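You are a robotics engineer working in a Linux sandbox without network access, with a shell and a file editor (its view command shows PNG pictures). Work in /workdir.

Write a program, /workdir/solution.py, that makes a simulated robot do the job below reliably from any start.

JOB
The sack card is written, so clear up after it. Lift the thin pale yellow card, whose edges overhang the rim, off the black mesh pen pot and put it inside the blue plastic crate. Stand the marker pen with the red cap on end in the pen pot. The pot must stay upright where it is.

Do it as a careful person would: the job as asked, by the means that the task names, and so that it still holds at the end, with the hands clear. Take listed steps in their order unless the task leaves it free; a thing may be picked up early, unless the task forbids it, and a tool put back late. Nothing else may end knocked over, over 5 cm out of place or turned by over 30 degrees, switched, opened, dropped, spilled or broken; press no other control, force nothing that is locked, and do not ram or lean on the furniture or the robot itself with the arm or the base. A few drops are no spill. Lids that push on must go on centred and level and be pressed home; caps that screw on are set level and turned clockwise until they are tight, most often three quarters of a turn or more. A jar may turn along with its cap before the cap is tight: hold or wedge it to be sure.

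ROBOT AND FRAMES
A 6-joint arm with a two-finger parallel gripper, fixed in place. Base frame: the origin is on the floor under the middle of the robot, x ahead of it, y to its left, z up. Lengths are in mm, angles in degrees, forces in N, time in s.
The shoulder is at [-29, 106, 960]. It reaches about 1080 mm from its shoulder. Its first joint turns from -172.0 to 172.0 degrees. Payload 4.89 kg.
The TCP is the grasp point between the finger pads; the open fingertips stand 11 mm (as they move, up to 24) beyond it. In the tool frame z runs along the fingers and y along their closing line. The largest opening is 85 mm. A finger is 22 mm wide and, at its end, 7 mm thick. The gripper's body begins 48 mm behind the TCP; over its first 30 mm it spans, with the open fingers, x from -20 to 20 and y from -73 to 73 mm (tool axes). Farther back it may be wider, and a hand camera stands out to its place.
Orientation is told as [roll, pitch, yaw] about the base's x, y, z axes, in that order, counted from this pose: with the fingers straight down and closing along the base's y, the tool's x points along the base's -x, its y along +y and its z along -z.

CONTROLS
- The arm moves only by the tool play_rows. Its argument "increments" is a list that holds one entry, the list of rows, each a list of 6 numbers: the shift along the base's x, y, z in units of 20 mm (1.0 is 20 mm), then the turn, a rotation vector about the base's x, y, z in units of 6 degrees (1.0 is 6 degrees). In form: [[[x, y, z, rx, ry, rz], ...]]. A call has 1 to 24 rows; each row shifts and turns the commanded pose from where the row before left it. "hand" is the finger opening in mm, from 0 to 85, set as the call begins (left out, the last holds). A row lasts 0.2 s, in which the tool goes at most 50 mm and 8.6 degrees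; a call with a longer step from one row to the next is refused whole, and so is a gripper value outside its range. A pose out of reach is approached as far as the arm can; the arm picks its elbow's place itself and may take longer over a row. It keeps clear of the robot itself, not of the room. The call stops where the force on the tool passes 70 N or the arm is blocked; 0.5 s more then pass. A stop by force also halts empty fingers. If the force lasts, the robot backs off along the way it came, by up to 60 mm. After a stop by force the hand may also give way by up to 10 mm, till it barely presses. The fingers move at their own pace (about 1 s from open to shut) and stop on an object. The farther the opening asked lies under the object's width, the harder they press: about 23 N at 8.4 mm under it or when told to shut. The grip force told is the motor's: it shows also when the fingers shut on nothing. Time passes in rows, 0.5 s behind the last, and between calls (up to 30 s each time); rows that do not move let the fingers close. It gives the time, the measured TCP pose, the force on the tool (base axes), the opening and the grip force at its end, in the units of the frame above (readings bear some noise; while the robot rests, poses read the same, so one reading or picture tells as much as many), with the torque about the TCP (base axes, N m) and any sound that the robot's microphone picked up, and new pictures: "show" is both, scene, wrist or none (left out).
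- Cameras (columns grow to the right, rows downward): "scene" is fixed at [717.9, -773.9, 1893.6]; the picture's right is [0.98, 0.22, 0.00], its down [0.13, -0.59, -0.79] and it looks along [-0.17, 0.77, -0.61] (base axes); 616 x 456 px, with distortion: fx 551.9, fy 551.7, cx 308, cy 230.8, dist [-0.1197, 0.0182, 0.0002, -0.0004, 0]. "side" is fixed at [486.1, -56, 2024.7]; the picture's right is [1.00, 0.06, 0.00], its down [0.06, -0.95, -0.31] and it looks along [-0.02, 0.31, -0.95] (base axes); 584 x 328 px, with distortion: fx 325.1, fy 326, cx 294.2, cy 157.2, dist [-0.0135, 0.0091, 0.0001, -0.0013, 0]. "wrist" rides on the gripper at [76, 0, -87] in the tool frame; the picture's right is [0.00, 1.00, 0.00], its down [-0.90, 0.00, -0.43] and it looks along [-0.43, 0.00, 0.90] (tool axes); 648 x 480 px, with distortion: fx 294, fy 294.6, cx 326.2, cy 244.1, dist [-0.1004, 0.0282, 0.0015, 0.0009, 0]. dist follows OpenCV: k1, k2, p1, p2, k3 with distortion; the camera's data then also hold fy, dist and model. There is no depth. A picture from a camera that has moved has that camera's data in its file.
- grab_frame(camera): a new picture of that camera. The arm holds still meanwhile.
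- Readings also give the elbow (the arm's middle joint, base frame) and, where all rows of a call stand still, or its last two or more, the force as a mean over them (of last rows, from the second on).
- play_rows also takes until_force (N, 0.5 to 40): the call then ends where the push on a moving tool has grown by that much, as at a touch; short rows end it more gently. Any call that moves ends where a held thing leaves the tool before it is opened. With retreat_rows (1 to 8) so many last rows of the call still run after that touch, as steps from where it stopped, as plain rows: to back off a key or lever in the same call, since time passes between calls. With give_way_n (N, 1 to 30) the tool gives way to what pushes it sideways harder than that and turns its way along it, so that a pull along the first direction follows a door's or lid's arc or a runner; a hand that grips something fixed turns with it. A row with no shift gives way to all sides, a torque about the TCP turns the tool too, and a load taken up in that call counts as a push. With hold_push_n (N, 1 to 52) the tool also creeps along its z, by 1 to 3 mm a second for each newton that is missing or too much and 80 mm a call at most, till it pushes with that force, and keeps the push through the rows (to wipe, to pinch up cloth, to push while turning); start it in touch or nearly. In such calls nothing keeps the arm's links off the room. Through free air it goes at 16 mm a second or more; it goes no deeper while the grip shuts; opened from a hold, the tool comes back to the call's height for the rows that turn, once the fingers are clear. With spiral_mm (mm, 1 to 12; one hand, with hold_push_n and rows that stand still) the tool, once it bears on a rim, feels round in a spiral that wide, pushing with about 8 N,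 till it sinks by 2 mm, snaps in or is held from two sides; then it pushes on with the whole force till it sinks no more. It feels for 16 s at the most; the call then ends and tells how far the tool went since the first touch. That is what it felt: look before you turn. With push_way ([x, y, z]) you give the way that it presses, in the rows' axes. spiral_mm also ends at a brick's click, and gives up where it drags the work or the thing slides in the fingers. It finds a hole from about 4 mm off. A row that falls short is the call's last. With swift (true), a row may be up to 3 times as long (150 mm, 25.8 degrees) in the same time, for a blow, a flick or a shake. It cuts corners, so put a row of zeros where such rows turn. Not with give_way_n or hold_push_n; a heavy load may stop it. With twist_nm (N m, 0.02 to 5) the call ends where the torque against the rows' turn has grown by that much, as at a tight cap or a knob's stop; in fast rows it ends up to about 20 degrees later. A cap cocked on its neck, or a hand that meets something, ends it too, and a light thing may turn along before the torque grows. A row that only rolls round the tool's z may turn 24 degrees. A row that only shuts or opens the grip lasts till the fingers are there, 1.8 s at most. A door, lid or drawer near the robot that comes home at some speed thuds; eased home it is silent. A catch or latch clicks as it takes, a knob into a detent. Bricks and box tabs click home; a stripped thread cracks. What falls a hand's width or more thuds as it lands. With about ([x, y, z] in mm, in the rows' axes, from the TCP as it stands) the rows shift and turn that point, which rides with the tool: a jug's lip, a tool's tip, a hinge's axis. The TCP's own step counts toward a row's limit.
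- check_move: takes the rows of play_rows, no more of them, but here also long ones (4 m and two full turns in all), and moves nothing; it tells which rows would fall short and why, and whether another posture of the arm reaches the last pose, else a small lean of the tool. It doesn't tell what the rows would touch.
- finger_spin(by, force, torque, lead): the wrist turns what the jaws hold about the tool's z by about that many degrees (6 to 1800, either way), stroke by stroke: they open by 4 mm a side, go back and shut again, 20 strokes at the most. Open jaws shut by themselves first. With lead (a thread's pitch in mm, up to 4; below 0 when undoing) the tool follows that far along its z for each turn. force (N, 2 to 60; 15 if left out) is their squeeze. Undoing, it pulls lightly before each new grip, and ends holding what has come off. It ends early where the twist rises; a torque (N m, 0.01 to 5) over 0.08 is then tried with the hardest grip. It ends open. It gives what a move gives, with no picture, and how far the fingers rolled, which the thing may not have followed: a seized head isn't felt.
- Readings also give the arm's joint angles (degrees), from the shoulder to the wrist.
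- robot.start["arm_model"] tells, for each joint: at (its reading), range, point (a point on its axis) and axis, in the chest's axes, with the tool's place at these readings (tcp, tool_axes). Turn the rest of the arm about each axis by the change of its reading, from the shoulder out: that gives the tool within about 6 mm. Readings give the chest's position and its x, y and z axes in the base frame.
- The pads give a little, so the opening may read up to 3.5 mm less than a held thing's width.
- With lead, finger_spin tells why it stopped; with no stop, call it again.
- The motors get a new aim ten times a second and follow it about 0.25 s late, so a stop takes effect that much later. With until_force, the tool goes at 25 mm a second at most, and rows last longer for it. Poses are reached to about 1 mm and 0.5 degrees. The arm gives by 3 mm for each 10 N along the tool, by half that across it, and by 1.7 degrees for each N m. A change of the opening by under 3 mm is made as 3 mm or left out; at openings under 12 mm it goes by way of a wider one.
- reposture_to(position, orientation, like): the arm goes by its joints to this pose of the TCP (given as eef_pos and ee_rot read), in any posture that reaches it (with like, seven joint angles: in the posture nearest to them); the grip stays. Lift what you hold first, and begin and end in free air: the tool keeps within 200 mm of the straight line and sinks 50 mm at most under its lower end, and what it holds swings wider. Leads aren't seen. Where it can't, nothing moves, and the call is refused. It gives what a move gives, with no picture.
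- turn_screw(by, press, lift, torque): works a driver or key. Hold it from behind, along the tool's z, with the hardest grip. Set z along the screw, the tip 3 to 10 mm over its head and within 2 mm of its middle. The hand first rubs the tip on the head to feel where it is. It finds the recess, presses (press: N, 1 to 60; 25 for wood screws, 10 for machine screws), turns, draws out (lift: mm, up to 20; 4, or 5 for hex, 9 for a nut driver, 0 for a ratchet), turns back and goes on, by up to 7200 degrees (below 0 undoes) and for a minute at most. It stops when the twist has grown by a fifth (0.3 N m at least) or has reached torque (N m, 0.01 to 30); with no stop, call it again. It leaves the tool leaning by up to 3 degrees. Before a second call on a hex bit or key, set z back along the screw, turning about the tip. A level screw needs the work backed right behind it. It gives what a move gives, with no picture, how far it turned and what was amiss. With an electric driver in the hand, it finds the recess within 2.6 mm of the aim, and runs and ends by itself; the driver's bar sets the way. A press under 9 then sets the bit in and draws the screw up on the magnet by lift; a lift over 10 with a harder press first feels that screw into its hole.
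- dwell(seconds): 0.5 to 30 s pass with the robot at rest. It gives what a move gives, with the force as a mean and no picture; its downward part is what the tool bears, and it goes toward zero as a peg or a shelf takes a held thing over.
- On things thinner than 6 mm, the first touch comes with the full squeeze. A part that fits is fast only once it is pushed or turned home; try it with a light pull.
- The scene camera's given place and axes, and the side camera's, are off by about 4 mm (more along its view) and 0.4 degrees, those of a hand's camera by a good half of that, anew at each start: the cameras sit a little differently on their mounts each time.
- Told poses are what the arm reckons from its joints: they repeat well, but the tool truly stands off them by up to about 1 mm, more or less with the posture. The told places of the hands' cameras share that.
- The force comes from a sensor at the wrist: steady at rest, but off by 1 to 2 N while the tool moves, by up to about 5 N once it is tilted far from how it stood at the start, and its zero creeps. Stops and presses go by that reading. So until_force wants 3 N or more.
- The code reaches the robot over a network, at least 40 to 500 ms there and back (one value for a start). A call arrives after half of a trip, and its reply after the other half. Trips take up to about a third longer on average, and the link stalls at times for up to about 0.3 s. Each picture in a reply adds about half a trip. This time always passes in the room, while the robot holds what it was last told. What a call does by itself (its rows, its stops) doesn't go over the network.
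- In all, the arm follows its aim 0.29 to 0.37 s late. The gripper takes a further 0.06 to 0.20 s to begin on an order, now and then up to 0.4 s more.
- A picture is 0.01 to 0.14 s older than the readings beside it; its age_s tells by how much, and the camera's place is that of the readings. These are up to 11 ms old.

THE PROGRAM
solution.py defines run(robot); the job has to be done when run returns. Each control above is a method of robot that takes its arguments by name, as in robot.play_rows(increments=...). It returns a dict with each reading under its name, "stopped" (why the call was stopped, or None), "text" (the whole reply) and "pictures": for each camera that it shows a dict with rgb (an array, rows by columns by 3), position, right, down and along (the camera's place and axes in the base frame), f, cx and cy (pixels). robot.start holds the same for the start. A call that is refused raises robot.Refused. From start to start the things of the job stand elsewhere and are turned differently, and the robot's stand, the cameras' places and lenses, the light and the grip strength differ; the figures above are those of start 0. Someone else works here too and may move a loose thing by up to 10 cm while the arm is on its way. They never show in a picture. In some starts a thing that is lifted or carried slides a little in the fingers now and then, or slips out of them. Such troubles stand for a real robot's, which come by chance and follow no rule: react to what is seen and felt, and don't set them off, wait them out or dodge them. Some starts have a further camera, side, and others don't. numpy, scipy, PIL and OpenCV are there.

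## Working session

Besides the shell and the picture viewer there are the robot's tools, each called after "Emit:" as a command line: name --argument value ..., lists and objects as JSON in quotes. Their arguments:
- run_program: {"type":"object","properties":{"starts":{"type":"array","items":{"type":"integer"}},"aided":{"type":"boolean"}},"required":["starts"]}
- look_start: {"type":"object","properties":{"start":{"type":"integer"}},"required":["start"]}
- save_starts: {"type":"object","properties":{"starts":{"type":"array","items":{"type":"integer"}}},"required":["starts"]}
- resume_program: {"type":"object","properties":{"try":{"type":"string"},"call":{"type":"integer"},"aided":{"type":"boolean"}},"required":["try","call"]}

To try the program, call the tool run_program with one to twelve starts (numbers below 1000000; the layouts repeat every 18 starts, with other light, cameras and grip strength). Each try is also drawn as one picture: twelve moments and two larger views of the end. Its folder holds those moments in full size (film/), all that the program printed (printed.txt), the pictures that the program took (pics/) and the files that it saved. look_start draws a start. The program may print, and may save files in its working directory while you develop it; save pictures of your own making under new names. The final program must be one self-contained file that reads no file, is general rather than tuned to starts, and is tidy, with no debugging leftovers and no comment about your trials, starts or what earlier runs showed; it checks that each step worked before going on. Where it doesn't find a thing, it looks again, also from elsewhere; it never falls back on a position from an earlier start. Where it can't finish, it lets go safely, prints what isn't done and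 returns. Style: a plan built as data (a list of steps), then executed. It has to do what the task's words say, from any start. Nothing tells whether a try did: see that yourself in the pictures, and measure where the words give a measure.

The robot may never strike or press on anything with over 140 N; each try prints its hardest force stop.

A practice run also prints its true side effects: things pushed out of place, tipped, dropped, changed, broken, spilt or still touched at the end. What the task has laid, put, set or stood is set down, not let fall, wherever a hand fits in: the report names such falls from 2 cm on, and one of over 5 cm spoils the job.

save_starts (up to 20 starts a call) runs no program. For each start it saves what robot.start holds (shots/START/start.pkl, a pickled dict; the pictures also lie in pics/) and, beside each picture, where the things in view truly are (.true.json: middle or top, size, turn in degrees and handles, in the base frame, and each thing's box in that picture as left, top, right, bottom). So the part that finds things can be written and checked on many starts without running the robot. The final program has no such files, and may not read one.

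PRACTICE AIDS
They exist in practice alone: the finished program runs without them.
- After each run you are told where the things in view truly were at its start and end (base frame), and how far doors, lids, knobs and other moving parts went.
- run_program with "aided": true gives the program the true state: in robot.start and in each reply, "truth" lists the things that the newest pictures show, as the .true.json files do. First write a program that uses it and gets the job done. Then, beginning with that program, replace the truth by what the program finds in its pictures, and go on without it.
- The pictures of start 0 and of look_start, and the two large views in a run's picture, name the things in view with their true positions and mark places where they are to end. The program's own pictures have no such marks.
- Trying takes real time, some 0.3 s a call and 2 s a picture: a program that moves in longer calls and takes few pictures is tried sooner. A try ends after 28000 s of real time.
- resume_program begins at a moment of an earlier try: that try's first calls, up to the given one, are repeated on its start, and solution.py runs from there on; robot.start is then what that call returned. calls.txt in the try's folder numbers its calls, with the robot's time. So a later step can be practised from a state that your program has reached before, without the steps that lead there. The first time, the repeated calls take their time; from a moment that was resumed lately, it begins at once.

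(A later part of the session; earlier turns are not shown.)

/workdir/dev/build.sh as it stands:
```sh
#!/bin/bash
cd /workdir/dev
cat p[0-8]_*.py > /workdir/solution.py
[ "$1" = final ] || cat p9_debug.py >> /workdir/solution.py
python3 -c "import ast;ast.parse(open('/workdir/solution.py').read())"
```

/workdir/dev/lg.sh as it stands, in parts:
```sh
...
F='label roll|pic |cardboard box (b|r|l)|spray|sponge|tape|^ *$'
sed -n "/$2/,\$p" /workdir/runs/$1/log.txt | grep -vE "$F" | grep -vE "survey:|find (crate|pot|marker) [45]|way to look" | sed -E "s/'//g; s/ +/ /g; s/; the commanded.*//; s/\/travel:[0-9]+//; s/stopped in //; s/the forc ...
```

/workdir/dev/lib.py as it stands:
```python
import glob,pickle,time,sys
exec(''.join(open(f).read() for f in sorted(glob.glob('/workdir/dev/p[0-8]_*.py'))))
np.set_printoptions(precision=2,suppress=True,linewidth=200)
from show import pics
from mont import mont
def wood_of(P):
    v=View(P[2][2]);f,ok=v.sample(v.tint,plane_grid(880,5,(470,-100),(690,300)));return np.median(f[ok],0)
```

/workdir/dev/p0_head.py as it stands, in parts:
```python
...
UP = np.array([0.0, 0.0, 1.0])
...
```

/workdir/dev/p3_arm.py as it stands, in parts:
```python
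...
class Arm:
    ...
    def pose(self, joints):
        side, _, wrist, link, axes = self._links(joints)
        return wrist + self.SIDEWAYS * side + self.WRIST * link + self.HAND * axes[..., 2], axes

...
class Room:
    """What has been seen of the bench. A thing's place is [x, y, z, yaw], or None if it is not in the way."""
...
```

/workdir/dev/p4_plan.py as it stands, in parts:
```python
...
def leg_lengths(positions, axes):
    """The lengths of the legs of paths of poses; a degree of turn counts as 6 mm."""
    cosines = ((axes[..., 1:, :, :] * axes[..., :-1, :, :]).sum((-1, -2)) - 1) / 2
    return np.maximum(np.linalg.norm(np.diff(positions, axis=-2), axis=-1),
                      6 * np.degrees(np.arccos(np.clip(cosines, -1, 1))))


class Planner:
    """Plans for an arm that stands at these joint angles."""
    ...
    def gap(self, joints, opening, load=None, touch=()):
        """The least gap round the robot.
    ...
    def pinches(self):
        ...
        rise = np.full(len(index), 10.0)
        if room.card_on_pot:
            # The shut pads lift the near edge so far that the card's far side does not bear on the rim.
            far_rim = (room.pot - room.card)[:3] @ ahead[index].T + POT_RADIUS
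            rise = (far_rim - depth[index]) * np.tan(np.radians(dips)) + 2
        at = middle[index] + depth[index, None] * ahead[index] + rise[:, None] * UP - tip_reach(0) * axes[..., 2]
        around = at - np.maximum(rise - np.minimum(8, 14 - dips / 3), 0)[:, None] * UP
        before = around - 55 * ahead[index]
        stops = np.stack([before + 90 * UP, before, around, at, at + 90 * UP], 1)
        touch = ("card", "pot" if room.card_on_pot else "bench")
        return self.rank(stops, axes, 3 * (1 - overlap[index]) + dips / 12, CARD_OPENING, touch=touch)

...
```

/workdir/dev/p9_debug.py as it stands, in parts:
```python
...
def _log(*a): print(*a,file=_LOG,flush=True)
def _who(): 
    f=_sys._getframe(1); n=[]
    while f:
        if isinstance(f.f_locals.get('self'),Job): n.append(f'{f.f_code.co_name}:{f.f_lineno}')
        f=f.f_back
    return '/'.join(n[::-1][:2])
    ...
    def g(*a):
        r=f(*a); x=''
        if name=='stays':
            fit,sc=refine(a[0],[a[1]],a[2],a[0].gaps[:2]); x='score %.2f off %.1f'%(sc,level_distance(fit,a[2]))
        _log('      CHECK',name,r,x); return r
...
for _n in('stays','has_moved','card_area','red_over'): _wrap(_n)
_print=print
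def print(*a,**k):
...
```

View /workdir/runs/010_start13/film.png

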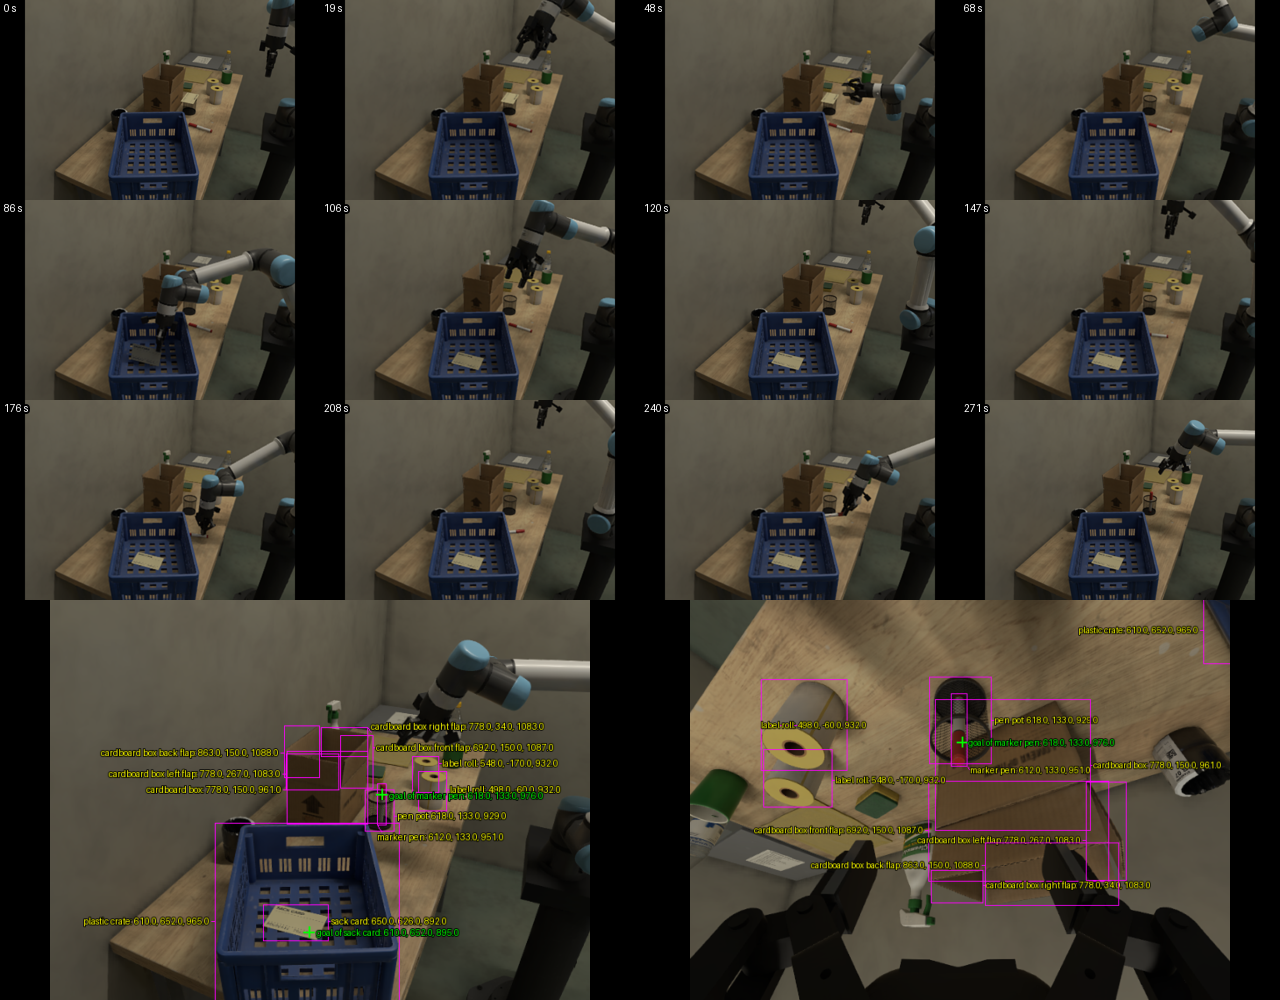

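```bash
cd /workdir/dev; sed -n '/calibrate/,/card_area/p' ../runs/010_start5/log.txt | grep -vE "label roll|pic |find crate" | sed -E "s/'//g; s/ +/ /g; s/; the commanded.*//" | cut -c1-170
```

```text
 calibrate [[627.5, 192.2, 976.2, 61.4], [626.0, 190.3, 975.0, 61.4], [626.2, 190.2, 975.3, 61.5]] [0.85, 0.81, -1.86, 0.04, -0.12, -0.02] [625.9 191.9 977.5 61.5]
 way pinch the card 26 cost 9.2 az -24 dip 18
 55.9 take_card:1287/travel:1127 14 {hand: 44.0} [ 631.4 255.7 1248.8] w 43.9 F [-0.8, -0.9, 0.4] g 0.1 
 59.6 take_card:1287/travel:1127 14 {hand: 44.0} [ 512.3 185.4 1082.8] w 43.9 F [-1.1, -2.5, 3.1] g 0.1 
 CHECK stays True score 1.00 off 2.0
 64.5 take_card:1291 8 {until_force: 7.0} [511.9 185.9 993. ] w 43.9 F [-1.1, -2.5, 4.1] g 0.1 
 67.8 take_card:1291 6 {until_force: 7.0} [563. 162.7 992.8] w 43.9 F [-1.6, -2.1, 3.6] g 0.1 
 69.5 take_card:1291 4 {until_force: 7.0} [ 563. 162.9 1007.8] w 43.9 F [-1.0, -1.8, 2.8] g 0.1 
 TRUTH sack card [ 626. 191. 980. -118. 3.]
 TRUTH pen pot [ 626. 191. 929. -118. 0.]
 72.1 take_card:1292 5 {hand: 0.0} [ 563. 162.9 1007.8] w 0.3 F [-1.2, -2.1, 2.9] g 24.0 
 TRUTH sack card [ 632. 190. 991. -117. 18.]
 HELD sack card [52.7 -0.2 54.8]
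 74.5 take_card:1295 8 {} [ 562.3 162.6 1097.6] w 0.3 F [-1.3, -2.3, 3.0] g 24.0 
 TRUTH sack card [ 631. 190. 1081. -117. 18.]
 HELD sack card [52.9 -0.1 54.3]
 CHECK stays False score 0.03 off 5.1
 way lay the card down 1393 cost 5.4 az -2 dip 72
 80.2 lay_card:1304/travel:1127 17 {} [ 540.1 480.1 1171.1] w 0.3 F [-0.8, -1.0, 1.3] g 24.0 
 TRUTH sack card [ 572. 530. 1123. -108. 73.]
 HELD sack card [53.2 -0.3 54.7]
 CHECK has_moved False 
 CHECK has_moved False 
 89.8 lay_card:1306 13 {until_force: 7.0} [538.9 480. 983.9] w 0.3 F [-0.5, -0.3, 1.4] g 23.5 
 TRUTH sack card [ 570. 530. 935. -108. 73.]
 HELD sack card [53.1 -0.8 55.1]
 91.8 lay_card:1306 12 {until_force: 4.0} [538.9 480.1 978.8] w 0.3 F [-0.5, -0.4, 1.4] g 23.8 stopped in row 7: the force on the tool changed by as much as was asked
 TRUTH sack card [ 570. 530. 930. -108. 73.]
 HELD sack card [53. -0.7 55. ]
 94.3 lay_card:1307 5 {hand: 44.0} [538.9 480.1 978.8] w 43.9 F [-0.6, -0.4, 0.8] g 0.1 
 TRUTH sack card [ 553. 532. 892. -101. 0.]
 98.0 lay_card:1309 13 {until_force: 4.0} [512.1 489. 927.7] w 43.9 F [-0.2, -0.4, 0.8] g 0.1 
 99.8 lay_card:1310 5 {} [492.9 495.3 927.8] w 43.9 F [-0.5, -0.6, 0.5] g 0.1 
 103.2 lay_card:1310 13 {} [ 493.2 495.6 1128.1] w 43.9 F [-0.8, -0.8, 0.6] g 0.0 
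 way look 62 cost 1.4 az 50 dip 80
 107.1 check_card:1313/card_in_crate:1234 15 {hand: 85.0} [ 486.2 497.3 1208.8] w 85.3 F [-0.2, -0.8, 0.3] g 0.1 
 110.9 check_card:1313/card_in_crate:1234 15 {hand: 85.0} [ 463.3 490.5 1290.9] w 85.3 F [-0.4, -0.3, 0.1] g 0.1 
 CHECK card_area 3879.0 
```

```bash
cd /workdir/dev; cat t_map2.py; cat data.py; cat exp3.py
```

```text
from lib import *
out=[]
for run,k in (('008_start8',0),('008_start14',2),('008_start13',2),('008_start11',0)):
    st,P=pics(run);S=[p for p in P if p[0].startswith('survey') and '/view' in p[0]]
    V=[View(p[2]) for p in S[4*k:4*k+4]]
    b,front,w,h=survey_bench(V);print(run,b,front)
    im=cv2.resize(cv2.applyColorMap(np.clip((h-850)/320*255,0,255).astype(np.uint8),cv2.COLORMAP_TURBO)[...,::-1],None,fx=4,fy=4,interpolation=cv2.INTER_NEAREST)
    bx={'8':(692,150),'14':(792,100),'13':(692,150),'11':(742,100)}[run.split('start')[1]]
    px=lambda x,y:(int((y+600)/10*4+2),int((x-250)/10*4+2))
    cv2.rectangle(im,px(bx[0]-4,bx[1]-120),px(bx[0]+175,bx[1]+120),(255,255,255),1)
    out.append(im)
mont(out,2,'/tmp/m.png')
import pickle,glob,numpy as np
def load(s):
    st,v=pickle.load(open(glob.glob(f'/workdir/runs/00[45]_start{s}/views.pkl')[0],'rb'))
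    T=v[-1][2]
    return st,v,T

def _run(robot):
    job=Job(robot); job.survey(); job.measure_card(); m=job.mover; room=job.room
    def press(point,axes,opening,shift,force,turn_by=0):
        tip=np.array(point,float)-tip_reach(opening)*axes[:,2]
        job.travel(tip+60*UP,axes,opening); m.line(tip+10*UP,axes,10); m.feel(tip-12*UP,axes)
        job.view()
        m.follow([m.position+shift],[turn('z',turn_by)@axes],6,hold_push_n=force,push_way=[0,0,-1])
        _log(m.reply['text'].replace('\n','|'))
        m.line(m.position+60*UP,m.axes,10); job.view()
    def mk():
        t=_T['marker pen']; return t[:3].copy(),t[3]
    room.marker=None
    c,y=mk(); press(c+10*UP,tool_axes(y+180,90,0),0,40*heading(y),4)
    c,y=mk(); press(c+10*UP,tool_axes(y+90,70,180),0,-45*heading(y+90),4)
    c,y=mk(); press(c-7*UP+26*heading(y+90),tool_axes(y+90,90,180),0,-40*heading(y+90),2)
    job.take_card()
    crate=room.crate; pot=room.pot
    # lay the card on the bench, for the test
    global CRATE_FLOOR
    import copy
    centre,ca=job.held
    for q in range(4):
        sl=ca@turn('z',90*q)
        if sl[2,0]>0.7: break
    axes=turn('z',0)@turn('y',50)@sl.T; half=38 if q%2 else 63.5
    down=np.array([640,90,883.])-axes@(centre+half*sl[:,0])
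    job.travel(down+100*UP,axes); m.line(down,axes,10); m.grip(44); job.load=NO_LOAD; m.line(down-[50,0,0],axes,5); m.line(down+[-50,0,100],axes)
    job.look_at(np.array([600,90,880.]),300)
    t=_T['sack card']; press(t[:3],tool_axes(0,90,180),0,np.array([-50,0,0.]),4)
    t=_T['sack card']; press(t[:3],tool_axes(0,90,180),30,np.array([-50,0,0.]),6,40)
    t=_T['sack card']; press(t[:3],tool_axes(30,70,180),0,np.array([0,30,0.]),4)
```

```bash
cd /workdir/dev; python3 - <<'E'
s=open('p4_plan.py').read()
s=s.replace("""        stops = np.stack([before + 90 * UP, before, around, at, at + 90 * UP], 1)""","""        stops = np.stack([before + 90 * UP, before, around, at, at + 90 * UP - 25 * ahead[index]], 1)""")
open('p4_plan.py','w').write(s)
s=open('p9_debug.py').read()
s=s.replace("_print=print","""_route=Planner.route
def _r(self,goal,opening,load=None):
    path=_route(self,goal,opening,load)
    if path is not None:
        p,a=self.arm.pose(path); g=self.gap(path,opening,load); L=leg_lengths(p,a).sum()
        if load or g.min()<25 or L>1200: _log('      ROUTE',_who(),'len %d zmax %d gap %d at %d ends %d %d'%(L,p[:,2].max(),g.min(),g.argmin(),g[0],g[-1]))
    return path
Planner.route=_r
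_settle=Room.settle
_ROOMS=[]
def _s(self,eye):
    _settle(self,eye); _ROOMS.append({k:v for k,v in vars(self).items() if k!='field'}); _pk.dump(_ROOMS,open('rooms.pkl','wb'))
Room.settle=_s
_print=print""")
open('p9_debug.py','w').write(s)
E
./build.sh
cat > sm.sh <<'E'
#!/bin/bash
# sm.sh PREFIX : short summary of logs
for d in /workdir/runs/$1*; do echo "== $(basename $d)"; grep -hE "ROUTE|!!!|stays (True|False) score 0\.[2-7]|has_moved True|card_area|red_over|way (get at|draw)" $d/log.txt | grep -v "Done:" | sed -E "s/ +/ /g; s/; the commanded.*//; s/\/travel:[0-9]+//; s/CHECK //; s/ROUTE //" | cut -c1-110 | paste -sd'|' ; done
E
chmod +x sm.sh
```

```text
(no output)
```

Emit:
run_program --starts '[1,2,3,4,6,7,8,9,10,11,12,14]' --aided true

```text
start 1: the program ran to its end; ended at 214 s after 93 calls; force stops 0; side effects: none; picture: runs/011_start1/film.png
truly, at the start (base frame, mm): sack card middle [584.0, -16.0, 978.0], turned -100.0 degrees; plastic crate middle [654.0, 544.0, 965.0], turned 3.0 degrees; marker pen middle [493.0, 160.0, 889.0], turned -92.0 degrees; pen pot middle [584.0, -16.0, 929.0], turned -100.0 degrees; cardboard box front flap middle [742.0, 50.0, 1087.0], turned to 6.0 degrees (shut -90.0, open 60.0)
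truly, at the end (base frame, mm): sack card middle [656.0, 547.0, 892.0], turned -15.0 degrees; plastic crate middle [654.0, 544.0, 965.0], turned 3.0 degrees; marker pen middle [584.0, -12.0, 951.0], turned -133.0 degrees; pen pot middle [584.0, -16.0, 929.0], turned -100.0 degrees; cardboard box front flap middle [742.0, 50.0, 1087.0], turned to 6.0 degrees (shut -90.0, open 60.0); cardboard box left flap middle [828.0, 167.0, 1083.0], turned to 7.0 degrees (shut -90.0, open 60.0); cardboard box right flap middle [828.0, -66.0, 1083.0], turned to 5.0 degrees (shut -90.0, open 60.0); label roll middle [629.0, -200.0, 932.0], turned 0.0 degrees; cardboard box middle [828.0, 50.0, 961.0], turned -90.0 degrees; cardboard box back flap middle [913.0, 50.0, 1088.0], turned to 4.0 degrees (shut -90.0, open 60.0)
truly, parts that move: cardboard box front flap turns from -90 (shut) to 60 (open) degrees: 6 at the start, 6 to 6 on the way, 6 at the end; cardboard box left flap turns from -90 (shut) to 60 (open) degrees: 7 at the start, 7 to 7 on the way, 7 at the end; cardboard box right flap turns from -90 (shut) to 60 (open) degrees: 5 at the start, 5 to 5 on the way, 5 at the end; cardboard box back flap turns from -90 (shut) to 60 (open) degrees: 4 at the start, 4 to 4 on the way, 4 at the end; spray bottle trigger turns from 0 (shut) to 20 (open) degrees: -0 at the start, -0 to -0 on the way, -0 at the end
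stand the marker on the pot's floor: stopped in row 14: the held thing left the tool; the commanded pose is now the measured one
Done: put the card inside the crate
Done: stand the marker in the pot

start 2: the program ran to its end; ended at 170 s after 73 calls; force stops 0; side effects: none; picture: runs/011_start2/film.png
truly, at the start (base frame, mm): sack card middle [498.0, 329.0, 978.0], turned -172.0 degrees; plastic crate middle [692.0, 702.0, 965.0], turned -180.0 degrees; marker pen middle [609.0, 191.0, 889.0], turned 22.0 degrees; pen pot middle [498.0, 329.0, 929.0], turned -172.0 degrees
truly, at the end (base frame, mm): sack card middle [713.0, 679.0, 892.0], turned -150.0 degrees; plastic crate middle [692.0, 702.0, 965.0], turned -180.0 degrees; marker pen middle [514.0, 330.0, 950.0], turned 15.0 degrees; pen pot middle [498.0, 329.0, 929.0], turned -172.0 degrees; cardboard box front flap middle [742.0, 150.0, 1087.0], turned to 6.0 degrees (shut -90.0, open 60.0)
truly, parts that move: cardboard box front flap turns from -90 (shut) to 60 (open) degrees: 6 at the start, 6 to 6 on the way, 6 at the end; cardboard box left flap turns from -90 (shut) to 60 (open) degrees: 7 at the start, 7 to 7 on the way, 7 at the end; cardboard box right flap turns from -90 (shut) to 60 (open) degrees: 5 at the start, 5 to 5 on the way, 5 at the end; cardboard box back flap turns from -90 (shut) to 60 (open) degrees: 4 at the start, 4 to 4 on the way, 4 at the end
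Done: put the card inside the crate
Done: stand the marker in the pot

start 3: the program ran to its end; ended at 310 s after 144 calls; force stops 0; side effects: none; picture: runs/011_start3/film.png
truly, at the start (base frame, mm): sack card middle [600.0, 234.0, 978.0], turned -87.0 degrees; plastic crate middle [609.0, 653.0, 965.0], turned -162.0 degrees; marker pen middle [688.0, 5.0, 889.0], turned 81.0 degrees; pen pot middle [600.0, 234.0, 929.0], turned -87.0 degrees
truly, at the end (base frame, mm): sack card middle [628.0, 665.0, 892.0], turned -26.0 degrees; plastic crate middle [609.0, 653.0, 965.0], turned -162.0 degrees; marker pen middle [601.0, 236.0, 951.0], turned 63.0 degrees; pen pot middle [600.0, 234.0, 929.0], turned -87.0 degrees; cardboard box front flap middle [742.0, 100.0, 1087.0], turned to 6.0 degrees (shut -90.0, open 60.0); cardboard box left flap middle [828.0, 217.0, 1083.0], turned to 7.0 degrees (shut -90.0, open 60.0); cardboard box middle [828.0, 100.0, 961.0], turned -90.0 degrees
truly, parts that move: cardboard box front flap turns from -90 (shut) to 60 (open) degrees: 6 at the start, 6 to 6 on the way, 6 at the end; cardboard box left flap turns from -90 (shut) to 60 (open) degrees: 7 at the start, 7 to 7 on the way, 7 at the end; cardboard box right flap turns from -90 (shut) to 60 (open) degrees: 5 at the start, 5 to 5 on the way, 5 at the end; cardboard box back flap turns from -90 (shut) to 60 (open) degrees: 4 at the start, 4 to 4 on the way, 4 at the end; spray bottle trigger turns from 0 (shut) to 20 (open) degrees: -0 at the start, -0 to -0 on the way, -0 at the end
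grip the marker and lift it: stopped in row 9: the held thing left the tool; the commanded pose is now the measured one
grip the marker and lift it: stopped in row 6: the held thing left the tool; the commanded pose is now the measured one
grip the marker and lift it: stopped in row 9: the held thing left the tool; the commanded pose is now the measured one
Done: put the card inside the crate
Done: stand the marker in the pot

start 4: the program ran to its end; ended at 190 s after 75 calls; force stops 0; side effects: none; picture: runs/011_start4/film.png
truly, at the start (base frame, mm): sack card middle [538.0, 285.0, 978.0], turned 154.0 degrees; plastic crate middle [701.0, 636.0, 965.0], turned 156.0 degrees; marker pen middle [549.0, 133.0, 889.0], turned -160.0 degrees; pen pot middle [538.0, 285.0, 929.0], turned 154.0 degrees
truly, at the end (base frame, mm): sack card middle [730.0, 643.0, 892.0], turned 9.0 degrees; plastic crate middle [701.0, 636.0, 965.0], turned 156.0 degrees; marker pen middle [537.0, 281.0, 951.0], turned -9.0 degrees; pen pot middle [538.0, 285.0, 929.0], turned 154.0 degrees; cardboard box front flap middle [792.0, 150.0, 1087.0], turned to 6.0 degrees (shut -90.0, open 60.0)
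truly, parts that move: cardboard box front flap turns from -90 (shut) to 60 (open) degrees: 6 at the start, 6 to 6 on the way, 6 at the end; cardboard box left flap turns from -90 (shut) to 60 (open) degrees: 7 at the start, 7 to 7 on the way, 7 at the end; cardboard box right flap turns from -90 (shut) to 60 (open) degrees: 5 at the start, 5 to 5 on the way, 5 at the end; cardboard box back flap turns from -90 (shut) to 60 (open) degrees: 4 at the start, 4 to 4 on the way, 4 at the end; spray bottle trigger turns from 0 (shut) to 20 (open) degrees: -0 at the start, -0 to -0 on the way, -0 at the end
Done: put the card inside the crate
Done: stand the marker in the pot

start 6: the program ran to its end; ended at 412 s after 169 calls; force stops 0; side effects: none; picture: runs/011_start6/film.png
truly, at the start (base frame, mm): sack card middle [440.0, 453.0, 978.0], turned 107.0 degrees; plastic crate middle [626.0, 696.0, 965.0], turned -180.0 degrees; marker pen middle [512.0, 263.0, 889.0], turned 173.0 degrees; pen pot middle [440.0, 453.0, 929.0], turned 107.0 degrees
truly, at the end (base frame, mm): sack card middle [573.0, 743.0, 892.0], turned -153.0 degrees; plastic crate middle [626.0, 696.0, 965.0], turned -179.0 degrees; marker pen middle [440.0, 450.0, 951.0], turned 119.0 degrees; pen pot middle [440.0, 453.0, 929.0], turned 107.0 degrees
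truly, parts that move: cardboard box front flap turns from -90 (shut) to 60 (open) degrees: 6 at the start, 6 to 6 on the way, 6 at the end; cardboard box left flap turns from -90 (shut) to 60 (open) degrees: 7 at the start, 7 to 7 on the way, 7 at the end; cardboard box right flap turns from -90 (shut) to 60 (open) degrees: 5 at the start, 5 to 5 on the way, 5 at the end; cardboard box back flap turns from -90 (shut) to 60 (open) degrees: 4 at the start, 4 to 4 on the way, 4 at the end
grip the marker and lift it: the marker is not between the fingers
check the marker: the arm fell short of its aim
find the marker: the arm fell short of its aim
find the marker: the arm fell short of its aim
find the marker: the arm fell short of its aim
find the marker: the arm fell short of its aim
find the marker: the arm fell short of its aim
Done: put the card inside the crate
NOT done: stand the marker in the pot

start 7: the program ran to its end; ended at 232 s after 93 calls; force stops 0; side effects: none; picture: runs/011_start7/film.png
truly, at the start (base frame, mm): sack card middle [500.0, 317.0, 978.0], turned 45.0 degrees; plastic crate middle [711.0, 617.0, 965.0], turned 92.0 degrees; marker pen middle [469.0, 114.0, 889.0], turned 98.0 degrees; pen pot middle [500.0, 317.0, 929.0], turned 45.0 degrees
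truly, at the end (base frame, mm): sack card middle [692.0, 614.0, 892.0], turned 65.0 degrees; plastic crate middle [711.0, 617.0, 965.0], turned 92.0 degrees; marker pen middle [498.0, 317.0, 951.0], turned 106.0 degrees; pen pot middle [500.0, 317.0, 929.0], turned 45.0 degrees; cardboard box front flap middle [742.0, 100.0, 1087.0], turned to 6.0 degrees (shut -90.0, open 60.0)
truly, parts that move: cardboard box front flap turns from -90 (shut) to 60 (open) degrees: 6 at the start, 6 to 6 on the way, 6 at the end; cardboard box left flap turns from -90 (shut) to 60 (open) degrees: 7 at the start, 7 to 7 on the way, 7 at the end; cardboard box right flap turns from -90 (shut) to 60 (open) degrees: 5 at the start, 5 to 5 on the way, 5 at the end; cardboard box back flap turns from -90 (shut) to 60 (open) degrees: 4 at the start, 4 to 4 on the way, 4 at the end
grip the marker and lift it: the marker is not between the fingers
Done: put the card inside the crate
Done: stand the marker in the pot

start 8: the program ran to its end; ended at 208 s after 97 calls; force stops 0; side effects: none; picture: runs/011_start8/film.png
truly, at the start (base frame, mm): sack card middle [527.0, 288.0, 978.0], turned -102.0 degrees; plastic crate middle [597.0, 640.0, 965.0], turned 132.0 degrees; marker pen middle [509.0, 154.0, 889.0], turned 19.0 degrees; pen pot middle [527.0, 288.0, 929.0], turned -102.0 degrees; cardboard box front flap middle [692.0, 150.0, 1087.0], turned to 6.0 degrees (shut -90.0, open 60.0); label roll middle [498.0, -129.0, 932.0], turned 0.0 degrees; cardboard box right flap middle [778.0, 34.0, 1083.0], turned to 5.0 degrees (shut -90.0, open 60.0); label roll middle [548.0, -239.0, 932.0], turned 0.0 degrees
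truly, at the end (base frame, mm): sack card middle [576.0, 687.0, 892.0], turned -31.0 degrees; plastic crate middle [597.0, 640.0, 965.0], turned 132.0 degrees; marker pen middle [539.0, 299.0, 950.0], turned 47.0 degrees; pen pot middle [528.0, 288.0, 929.0], turned -102.0 degrees; cardboard box front flap middle [692.0, 150.0, 1087.0], turned to 6.0 degrees (shut -90.0, open 60.0); cardboard box left flap middle [778.0, 267.0, 1083.0], turned to 7.0 degrees (shut -90.0, open 60.0)
truly, parts that move: cardboard box front flap turns from -90 (shut) to 60 (open) degrees: 6 at the start, 6 to 6 on the way, 6 at the end; cardboard box right flap turns from -90 (shut) to 60 (open) degrees: 5 at the start, 5 to 5 on the way, 5 at the end; cardboard box left flap turns from -90 (shut) to 60 (open) degrees: 7 at the start, 7 to 7 on the way, 7 at the end; cardboard box back flap turns from -90 (shut) to 60 (open) degrees: 4 at the start, 4 to 4 on the way, 4 at the end; left supplies bench drawer slides from 0 (shut) to 385 (open) mm: 0 at the start, 0 to 0 on the way, 0 at the end; right supplies bench drawer slides from 0 (shut) to 385 (open) mm: 0 at the start, 0 to 0 on the way, 0 at the end
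lay the card down: stopped in row 11: the held thing left the tool; the commanded pose is now the measured one
grip the marker and lift it: the marker is not between the fingers
stand the marker on the pot's floor: stopped in row 7: the held thing left the tool; the commanded pose is now the measured one
Done: put the card inside the crate
Done: stand the marker in the pot

start 9: the program ran to its end; ended at 196 s after 73 calls; force stops 0; side effects: none; picture: runs/011_start9/film.png
truly, at the start (base frame, mm): sack card middle [551.0, 160.0, 978.0], turned 57.0 degrees; plastic crate middle [685.0, 573.0, 965.0], turned 4.0 degrees; marker pen middle [687.0, -67.0, 889.0], turned 74.0 degrees; pen pot middle [551.0, 160.0, 929.0], turned 57.0 degrees
truly, at the end (base frame, mm): sack card middle [687.0, 567.0, 892.0], turned 68.0 degrees; plastic crate middle [685.0, 573.0, 965.0], turned 4.0 degrees; marker pen middle [549.0, 157.0, 951.0], turned 0.0 degrees; pen pot middle [551.0, 160.0, 929.0], turned 57.0 degrees; cardboard box front flap middle [792.0, 100.0, 1087.0], turned to 6.0 degrees (shut -90.0, open 60.0); cardboard box left flap middle [878.0, 217.0, 1083.0], turned to 7.0 degrees (shut -90.0, open 60.0)
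truly, parts that move: cardboard box front flap turns from -90 (shut) to 60 (open) degrees: 6 at the start, 6 to 6 on the way, 6 at the end; cardboard box left flap turns from -90 (shut) to 60 (open) degrees: 7 at the start, 7 to 7 on the way, 7 at the end; cardboard box right flap turns from -90 (shut) to 60 (open) degrees: 5 at the start, 5 to 5 on the way, 5 at the end; cardboard box back flap turns from -90 (shut) to 60 (open) degrees: 4 at the start, 4 to 4 on the way, 4 at the end; spray bottle trigger turns from 0 (shut) to 20 (open) degrees: -0 at the start, -0 to -0 on the way, -0 at the end
Done: put the card inside the crate
Done: stand the marker in the pot

start 10: the program ran to its end; ended at 289 s after 119 calls; force stops 0; side effects: none; picture: runs/011_start10/film.png
truly, at the start (base frame, mm): sack card middle [572.0, 202.0, 978.0], turned -95.0 degrees; plastic crate middle [565.0, 545.0, 965.0], turned -108.0 degrees; marker pen middle [601.0, -27.0, 889.0], turned -149.0 degrees; pen pot middle [572.0, 202.0, 929.0], turned -95.0 degrees
truly, at the end (base frame, mm): sack card middle [560.0, 534.0, 892.0], turned -39.0 degrees; plastic crate middle [565.0, 545.0, 965.0], turned -108.0 degrees; marker pen middle [576.0, 202.0, 951.0], turned 160.0 degrees; pen pot middle [572.0, 202.0, 929.0], turned -95.0 degrees; cardboard box front flap middle [692.0, 100.0, 1087.0], turned to 6.0 degrees (shut -90.0, open 60.0); cardboard box left flap middle [778.0, 217.0, 1083.0], turned to 7.0 degrees (shut -90.0, open 60.0); cardboard box right flap middle [778.0, -16.0, 1083.0], turned to 5.0 degrees (shut -90.0, open 60.0); cardboard box middle [778.0, 100.0, 961.0], turned -90.0 degrees; cardboard box back flap middle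 [863.0, 100.0, 1088.0], turned to 4.0 degrees (shut -90.0, open 60.0)
truly, parts that move: cardboard box front flap turns from -90 (shut) to 60 (open) degrees: 6 at the start, 6 to 6 on the way, 6 at the end; cardboard box left flap turns from -90 (shut) to 60 (open) degrees: 7 at the start, 7 to 7 on the way, 7 at the end; cardboard box right flap turns from -90 (shut) to 60 (open) degrees: 5 at the start, 5 to 5 on the way, 5 at the end; cardboard box back flap turns from -90 (shut) to 60 (open) degrees: 4 at the start, 4 to 4 on the way, 4 at the end; spray bottle trigger turns from 0 (shut) to 20 (open) degrees: -0 at the start, -0 to -0 on the way, -0 at the end
grip the marker and lift it: the marker is not between the fingers
grip the marker and lift it: stopped in row 6: the held thing left the tool; the commanded pose is now the measured one
Done: put the card inside the crate
Done: stand the marker in the pot

start 11: the program ran to its end; ended at 207 s after 85 calls; force stops 0; side effects: none; picture: runs/011_start11/film.png
truly, at the start (base frame, mm): sack card middle [614.0, 29.0, 978.0], turned 106.0 degrees; plastic crate middle [808.0, 664.0, 965.0], turned -12.0 degrees; marker pen middle [458.0, 61.0, 889.0], turned 84.0 degrees; pen pot middle [614.0, 29.0, 929.0], turned 106.0 degrees
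truly, at the end (base frame, mm): sack card middle [707.0, 680.0, 892.0], turned -114.0 degrees; plastic crate middle [808.0, 664.0, 965.0], turned -12.0 degrees; marker pen middle [613.0, 27.0, 951.0], turned -101.0 degrees; pen pot middle [614.0, 29.0, 929.0], turned 106.0 degrees; cardboard box front flap middle [742.0, 100.0, 1087.0], turned to 6.0 degrees (shut -90.0, open 60.0); cardboard box left flap middle [828.0, 217.0, 1083.0], turned to 7.0 degrees (shut -90.0, open 60.0); cardboard box right flap middle [828.0, -16.0, 1083.0], turned to 5.0 degrees (shut -90.0, open 60.0); label roll middle [499.0, -150.0, 932.0], turned 0.0 degrees; cardboard box middle [828.0, 100.0, 961.0], turned -90.0 degrees; cardboard box back flap middle [913.0, 100.0, 1088.0], turned to 4.0 degrees (shut -90.0, open 60.0); label roll middle [549.0, -260.0, 932.0], turned 0.0 degrees
truly, parts that move: cardboard box front flap turns from -90 (shut) to 60 (open) degrees: 6 at the start, 6 to 6 on the way, 6 at the end; cardboard box left flap turns from -90 (shut) to 60 (open) degrees: 7 at the start, 7 to 7 on the way, 7 at the end; cardboard box right flap turns from -90 (shut) to 60 (open) degrees: 5 at the start, 5 to 5 on the way, 5 at the end; cardboard box back flap turns from -90 (shut) to 60 (open) degrees: 4 at the start, 4 to 4 on the way, 4 at the end; spray bottle trigger turns from 0 (shut) to 20 (open) degrees: -0 at the start, -0 to -0 on the way, -0 at the end
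lay the card down: stopped in row 19: the held thing left the tool; the commanded pose is now the measured one
grip the marker and lift it: the marker is not between the fingers
Done: put the card inside the crate
Done: stand the marker in the pot

start 12: the program ran to its end; ended at 181 s after 74 calls; force stops 0; side effects: none; picture: runs/011_start12/film.png
truly, at the start (base frame, mm): sack card middle [534.0, 244.0, 978.0], turned 169.0 degrees; plastic crate middle [648.0, 696.0, 965.0], turned -158.0 degrees; marker pen middle [644.0, 27.0, 889.0], turned 174.0 degrees; pen pot middle [534.0, 244.0, 929.0], turned 169.0 degrees; cardboard box front flap middle [742.0, 150.0, 1087.0], turned to 6.0 degrees (shut -90.0, open 60.0)
truly, at the end (base frame, mm): sack card middle [657.0, 665.0, 892.0], turned 29.0 degrees; plastic crate middle [648.0, 696.0, 965.0], turned -158.0 degrees; marker pen middle [532.0, 242.0, 951.0], turned 98.0 degrees; pen pot middle [534.0, 244.0, 929.0], turned 169.0 degrees; cardboard box front flap middle [742.0, 150.0, 1087.0], turned to 6.0 degrees (shut -90.0, open 60.0); cardboard box left flap middle [828.0, 267.0, 1083.0], turned to 7.0 degrees (shut -90.0, open 60.0)
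truly, parts that move: cardboard box front flap turns from -90 (shut) to 60 (open) degrees: 6 at the start, 6 to 6 on the way, 6 at the end; cardboard box left flap turns from -90 (shut) to 60 (open) degrees: 7 at the start, 7 to 7 on the way, 7 at the end; cardboard box right flap turns from -90 (shut) to 60 (open) degrees: 5 at the start, 5 to 5 on the way, 5 at the end; cardboard box back flap turns from -90 (shut) to 60 (open) degrees: 4 at the start, 4 to 4 on the way, 4 at the end; left supplies bench drawer slides from 0 (shut) to 385 (open) mm: 0 at the start, 0 to 0 on the way, 0 at the end; spray bottle trigger turns from 0 (shut) to 20 (open) degrees: -0 at the start, -0 to -0 on the way, -0 at the end
Done: put the card inside the crate
Done: stand the marker in the pot

start 14: the program ran to its end; ended at 226 s after 93 calls; force stops 0; side effects: none; picture: runs/011_start14/film.png
truly, at the start (base frame, mm): sack card middle [549.0, 372.0, 978.0], turned 178.0 degrees; plastic crate middle [774.0, 669.0, 965.0], turned -6.0 degrees; marker pen middle [612.0, 179.0, 889.0], turned -54.0 degrees; pen pot middle [549.0, 372.0, 929.0], turned 178.0 degrees
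truly, at the end (base frame, mm): sack card middle [779.0, 661.0, 892.0], turned 26.0 degrees; plastic crate middle [774.0, 669.0, 965.0], turned -6.0 degrees; marker pen middle [553.0, 368.0, 951.0], turned -23.0 degrees; pen pot middle [549.0, 372.0, 929.0], turned 178.0 degrees
truly, parts that move: cardboard box front flap turns from -90 (shut) to 60 (open) degrees: 6 at the start, 6 to 6 on the way, 6 at the end; cardboard box left flap turns from -90 (shut) to 60 (open) degrees: 7 at the start, 7 to 7 on the way, 7 at the end; cardboard box back flap turns from -90 (shut) to 60 (open) degrees: 4 at the start, 4 to 4 on the way, 4 at the end; cardboard box right flap turns from -90 (shut) to 60 (open) degrees: 5 at the start, 5 to 5 on the way, 5 at the end
grip the marker and lift it: the marker is not between the fingers
Done: put the card inside the crate
Done: stand the marker in the pot
```

```bash
cd /workdir/dev; ./sm.sh 011_; sed -n '/stand_marker/,$p' ../runs/011_start6/log.txt | grep -vE "label roll|pic |find (crate|pot)|HELD" | sed -E "s/'//g; s/ +/ /g; s/; the commanded.*//" | cut -c1-150 | head -50
```

```text
== 011_start1
 lay_card:1304 len 737 zmax 1253 gap 55 at 0 ends 55 89| card_area 3897.0 | stand_marker:1365 len 620 zmax 1140 gap 33 at 80 ends 94 33|!!!!!! stand the marker on the pot's floor: stopped in row 14: the held thing left the tool| stand_marker:1365 len 621 zmax 1153 gap 13 at 0 ends 13 32| red_over 1.0 
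== 011_start10
 lay_card:1304 len 607 zmax 1211 gap 52 at 6 ends 67 74| card_area 3870.0 |!!!!!! grip the marker and lift it: the marker is not between the fingers|!!!!!! grip the marker and lift it: stopped in row 6: the held thing left the tool| stand_marker:1365 len 946 zmax 1159 gap 32 at 80 ends 47 32| red_over 1.0 
== 011_start11
 lay_card:1304 len 703 zmax 1164 gap 42 at 68 ends 89 44|!!!!!! lay the card down: stopped in row 19: the held thing left the tool| card_area 936.0 | card_area 2034.0 |!!!!!! grip the marker and lift it: the marker is not between the fingers| stand_marker:1365 len 618 zmax 1168 gap 32 at 80 ends 39 32| red_over 1.0 
== 011_start12
 lay_card:1304 len 1388 zmax 1350 gap 51 at 12 ends 90 57| card_area 3744.0 | stays True score 0.72 off 6.0| stand_marker:1365 len 722 zmax 1260 gap 27 at 0 ends 27 33| red_over 1.0 
== 011_start14
 lay_card:1304 len 1220 zmax 1197 gap 37 at 74 ends 41 45| card_area 3141.0 |!!!!!! grip the marker and lift it: the marker is not between the fingers| stand_marker:1365 len 730 zmax 1158 gap 32 at 80 ends 89 32| red_over 1.0 
== 011_start2
 take_card:1287 len 1051 zmax 1149 gap 21 at 80 ends 107 21| lay_card:1304 len 507 zmax 1175 gap 28 at 0 ends 28 50| card_area 3258.0 | stays True score 0.77 off 1.4| stand_marker:1365 len 527 zmax 1191 gap 32 at 80 ends 37 32| red_over 1.0 
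== 011_start3
 lay_card:1304 len 617 zmax 1248 gap 85 at 80 ends 92 85| card_area 3303.0 | way get at the marker 4 cost 5.5 az -9 dip 70| free_marker:1339/draw:1132 len 114 zmax 1086 gap 17 at 80 ends 50 17|!!!!!! grip the marker and lift it: stopped in row 9: the held thing left the tool|!!!!!! grip the marker and lift it: stopped in row 6: the held thing left the tool|!!!!!! grip the marker and lift it: stopped in row 9: the held thing left the tool| stand_marker:1365 len 577 zmax 1140 gap 33 at 80 ends 40 33| red_over 1.0 
== 011_start4
 lay_card:1304 len 1298 zmax 1386 gap 50 at 80 ends 88 50| card_area 3249.0 | stand_marker:1365 len 973 zmax 1204 gap 33 at 80 ends 96 33| red_over 1.0 
== 011_start6
 lay_card:1304 len 1133 zmax 1452 gap 0 at 0 ends 0 47| card_area 3357.0 |!!!!!! grip the marker and lift it: the marker is not between the fingers| stand_marker:1365 len 684 zmax 1233 gap 32 at 80 ends 82 32|!!!!!! check the marker: the arm fell short of its aim|!!!!!! find the marker: the arm fell short of its aim|!!!!!! find the marker: the arm fell short of its aim|!!!!!! find the marker: the arm fell short of its aim|!!!!!! find the marker: the arm fell short of its aim|!!!!!! find the marker: the arm fell short of its aim|!!!!!! NOT done: stand the marker in the pot
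== 011_start7
 lay_card:1304 len 759 zmax 1378 gap 37 at 5 ends 52 50| card_area 3276.0 |!!!!!! grip the marker and lift it: the marker is not between the fingers| stand_marker:1365 len 620 zmax 1217 gap 33 at 80 ends 50 33| red_over 1.0 
== 011_start8
 lay_card:1304 len 669 zmax 1241 gap 57 at 0 ends 57 82|!!!!!! lay the card down: stopped in row 11: the held thing left the tool| card_area 3609.0 |!!!!!! grip the marker and lift it: the marker is not between the fingers| stand_marker:1365 len 604 zmax 1167 gap 32 at 80 ends 76 32|!!!!!! stand the marker on the pot's floor: stopped in row 7: the held thing left the tool| red_over 1.0 
== 011_start9
 lay_card:1304 len 453 zmax 1173 gap 39 at 6 ends 39 71| card_area 3321.0 | stand_marker:1365 len 693 zmax 1164 gap 33 at 80 ends 33 33| red_over 1.0 
 ROUTE stand_marker:1365/travel:1124 len 684 zmax 1233 gap 32 at 80 ends 82 32
 231.5 stand_marker:1365/travel:1127 21 {} [ 446.8 431.2 1136.4] w 20.1 F [-1.8, 0.8, 0.0] g 33.8 
 TRUTH marker pen [ 439. 449. 1078. 108. 90.]
 TRUTH marker pen [ 439. 449. 1078. 110. 90.]
 TRUTH marker pen [ 439. 449. 1078. 111. 90.]
 CHECK has_moved False 
 CHECK has_moved False 
 238.5 stand_marker:1370 9 {until_force: 7.0} [ 447.6 431. 1022.4] w 20.1 F [-2.8, 0.8, -0.6] g 33.5 
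 TRUTH marker pen [440. 449. 964. 156. 90.]
 241.9 stand_marker:1370 19 {until_force: 4.0} [ 448.1 430.9 1009.6] w 20.1 F [-2.4, 1.0, 0.7] g 33.7 stopped in row 13: the force on the tool changed
 TRUTH marker pen [ 440. 449. 952. -146. 90.]
 244.5 stand_marker:1371 5 {hand: 34.0} [ 448.1 430.9 1009.6] w 34.0 F [-2.5, 0.7, -0.3] g 0.1 
 TRUTH marker pen [440. 450. 951. 119. 90.]
 247.5 stand_marker:1373 10 {} [ 466.2 388.8 1070.3] w 34.0 F [-2.1, 1.0, -0.5] g 0.0 
 250.3 stand_marker:1373 8 {} [ 465.8 387.6 1119.8] w 34.0 F [-2.2, 1.0, -0.3] g 0.1 
 way look 181 cost 0.3 az 94 dip 59
 253.6 check_marker:1376/marker_in_pot:1238 11 {hand: 85.0} [ 448.3 340.2 1189. ] w 84.8 F [-1.2, 1.1, 0.0] g 0.1 
 way look 185 cost 0.6 az 4 dip 60
 257.0 check_marker:1376/marker_in_pot:1238 17 {hand: 85.0} [ 292.3 391.4 1281.8] w 84.8 F [-0.3, -0.3, 0.6] g 0.1 
!!!!!! check the marker: the arm fell short of its aim
 260.6 find_marker:1322/survey:1217 12 {hand: 85.0} [ 512.9 259.5 1390.4] w 84.8 F [-0.6, 0.3, 1.0] g 0.0 
 263.7 find_marker:1322/survey:1217 7 {hand: 85.0} [ 513. 130.1 1390.2] w 84.8 F [-0.2, 0.5, 0.8] g 0.1 
 266.9 find_marker:1322/survey:1217 7 {hand: 85.0} [ 513.5 0.1 1389.7] w 84.8 F [-0.6, 0.2, 1.0] g 0.1 
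 270.1 find_marker:1322/survey:1217 7 {hand: 85.0} [ 513.3 -130. 1390. ] w 84.8 F [-0.6, 0.5, 0.7] g 0.1 
 way look 19 cost 1.5 az 71 dip 60
 280.2 find_marker:1322/survey:1224 20 {hand: 85.0} [ 553.7 499.9 1372.3] w 84.8 F [-0.4, 0.4, 0.6] g 0.1 
 find marker 4 None 0.1s
 way look 181 cost 0.3 az 94 dip 60
 285.1 find_marker:1326/marker_in_pot:1238 10 {hand: 85.0} [ 448.2 339.5 1188.9] w 84.8 F [-1.4, 0.9, 0.4] g 0.0 
 way look 185 cost 0.6 az 4 dip 60
 288.4 find_marker:1326/marker_in_pot:1238 17 {hand: 85.0} [ 291.7 389.7 1281.7] w 84.8 F [-0.2, -0.5, 0.6] g 0.1 
!!!!!! find the marker: the arm fell short of its aim
 292.0 find_marker:1322/survey:1217 12 {hand: 85.0} [ 513.8 259.9 1389.6] w 84.8 F [-0.6, 0.2, 0.8] g 0.0 
 295.1 find_marker:1322/survey:1217 7 {hand: 85.0} [ 513.1 130.6 1390.1] w 84.8 F [-0.4, -0.2, 1.1] g 0.0 
 298.1 find_marker:1322/survey:1217 7 {hand: 85.0} [ 513.2 -0.5 1389.8] w 84.8 F [-0.5, -0.2, 0.5] g 0.0 
 301.2 find_marker:1322/survey:1217 7 {hand: 85.0} [ 513.7 -129.7 1390.3] w 84.8 F [-0.7, 0.5, 1.1] g 0.0 
 way look 19 cost 1.0 az 51 dip 59
 311.0 find_marker:1322/survey:1224 20 {hand: 85.0} [ 489.2 535. 1372.8] w 84.8 F [0.4, -0.9, 0.8] g 0.1 
 find marker 4 None 0.1s
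 way look 181 cost 0.4 az 94 dip 59
 315.7 find_marker:1326/marker_in_pot:1238 10 {hand: 85.0} [ 448.5 339.7 1188.5] w 84.8 F [-1.6, 0.5, 0.4] g 0.0 
 way look 185 cost 0.6 az 4 dip 60
 319.1 find_marker:1326/marker_in_pot:1238 18 {hand: 85.0} [ 292. 390.2 1282.5] w 84.8 F [0.2, -0.3, 0.7] g 0.1 
!!!!!! find the marker: the arm fell short of its aim
 322.6 find_marker:1322/survey:1217 12 {hand: 85.0} [ 512.7 260.4 1389.1] w 84.8 F [-0.5, 0.1, 1.2] g 0.2 
 325.8 find_marker:1322/survey:1217 7 {hand: 85.0} [ 513.5 129.6 1390.2] w 84.8 F [-0.2, -0.1, 1.0] g 0.1 
 328.9 find_marker:1322/survey:1217 7 {hand: 85.0} [ 513. 0.4 1390.4] w 84.8 F [-0.1, -0.1, 1.2] g 0.1 
 332.1 find_marker:1322/survey:1217 7 {hand: 85.0} [ 513.8 -130.6 1389.8] w 84.8 F [-0.5, -0.1, 0.5] g 0.1 
 way look 19 cost 1.0 az 51 dip 60
 342.0 find_marker:1322/survey:1224 20 {hand: 85.0} [ 489.8 536.2 1372.6] w 84.8 F [-0.1, -0.7, 0.6] g 0.0 
```

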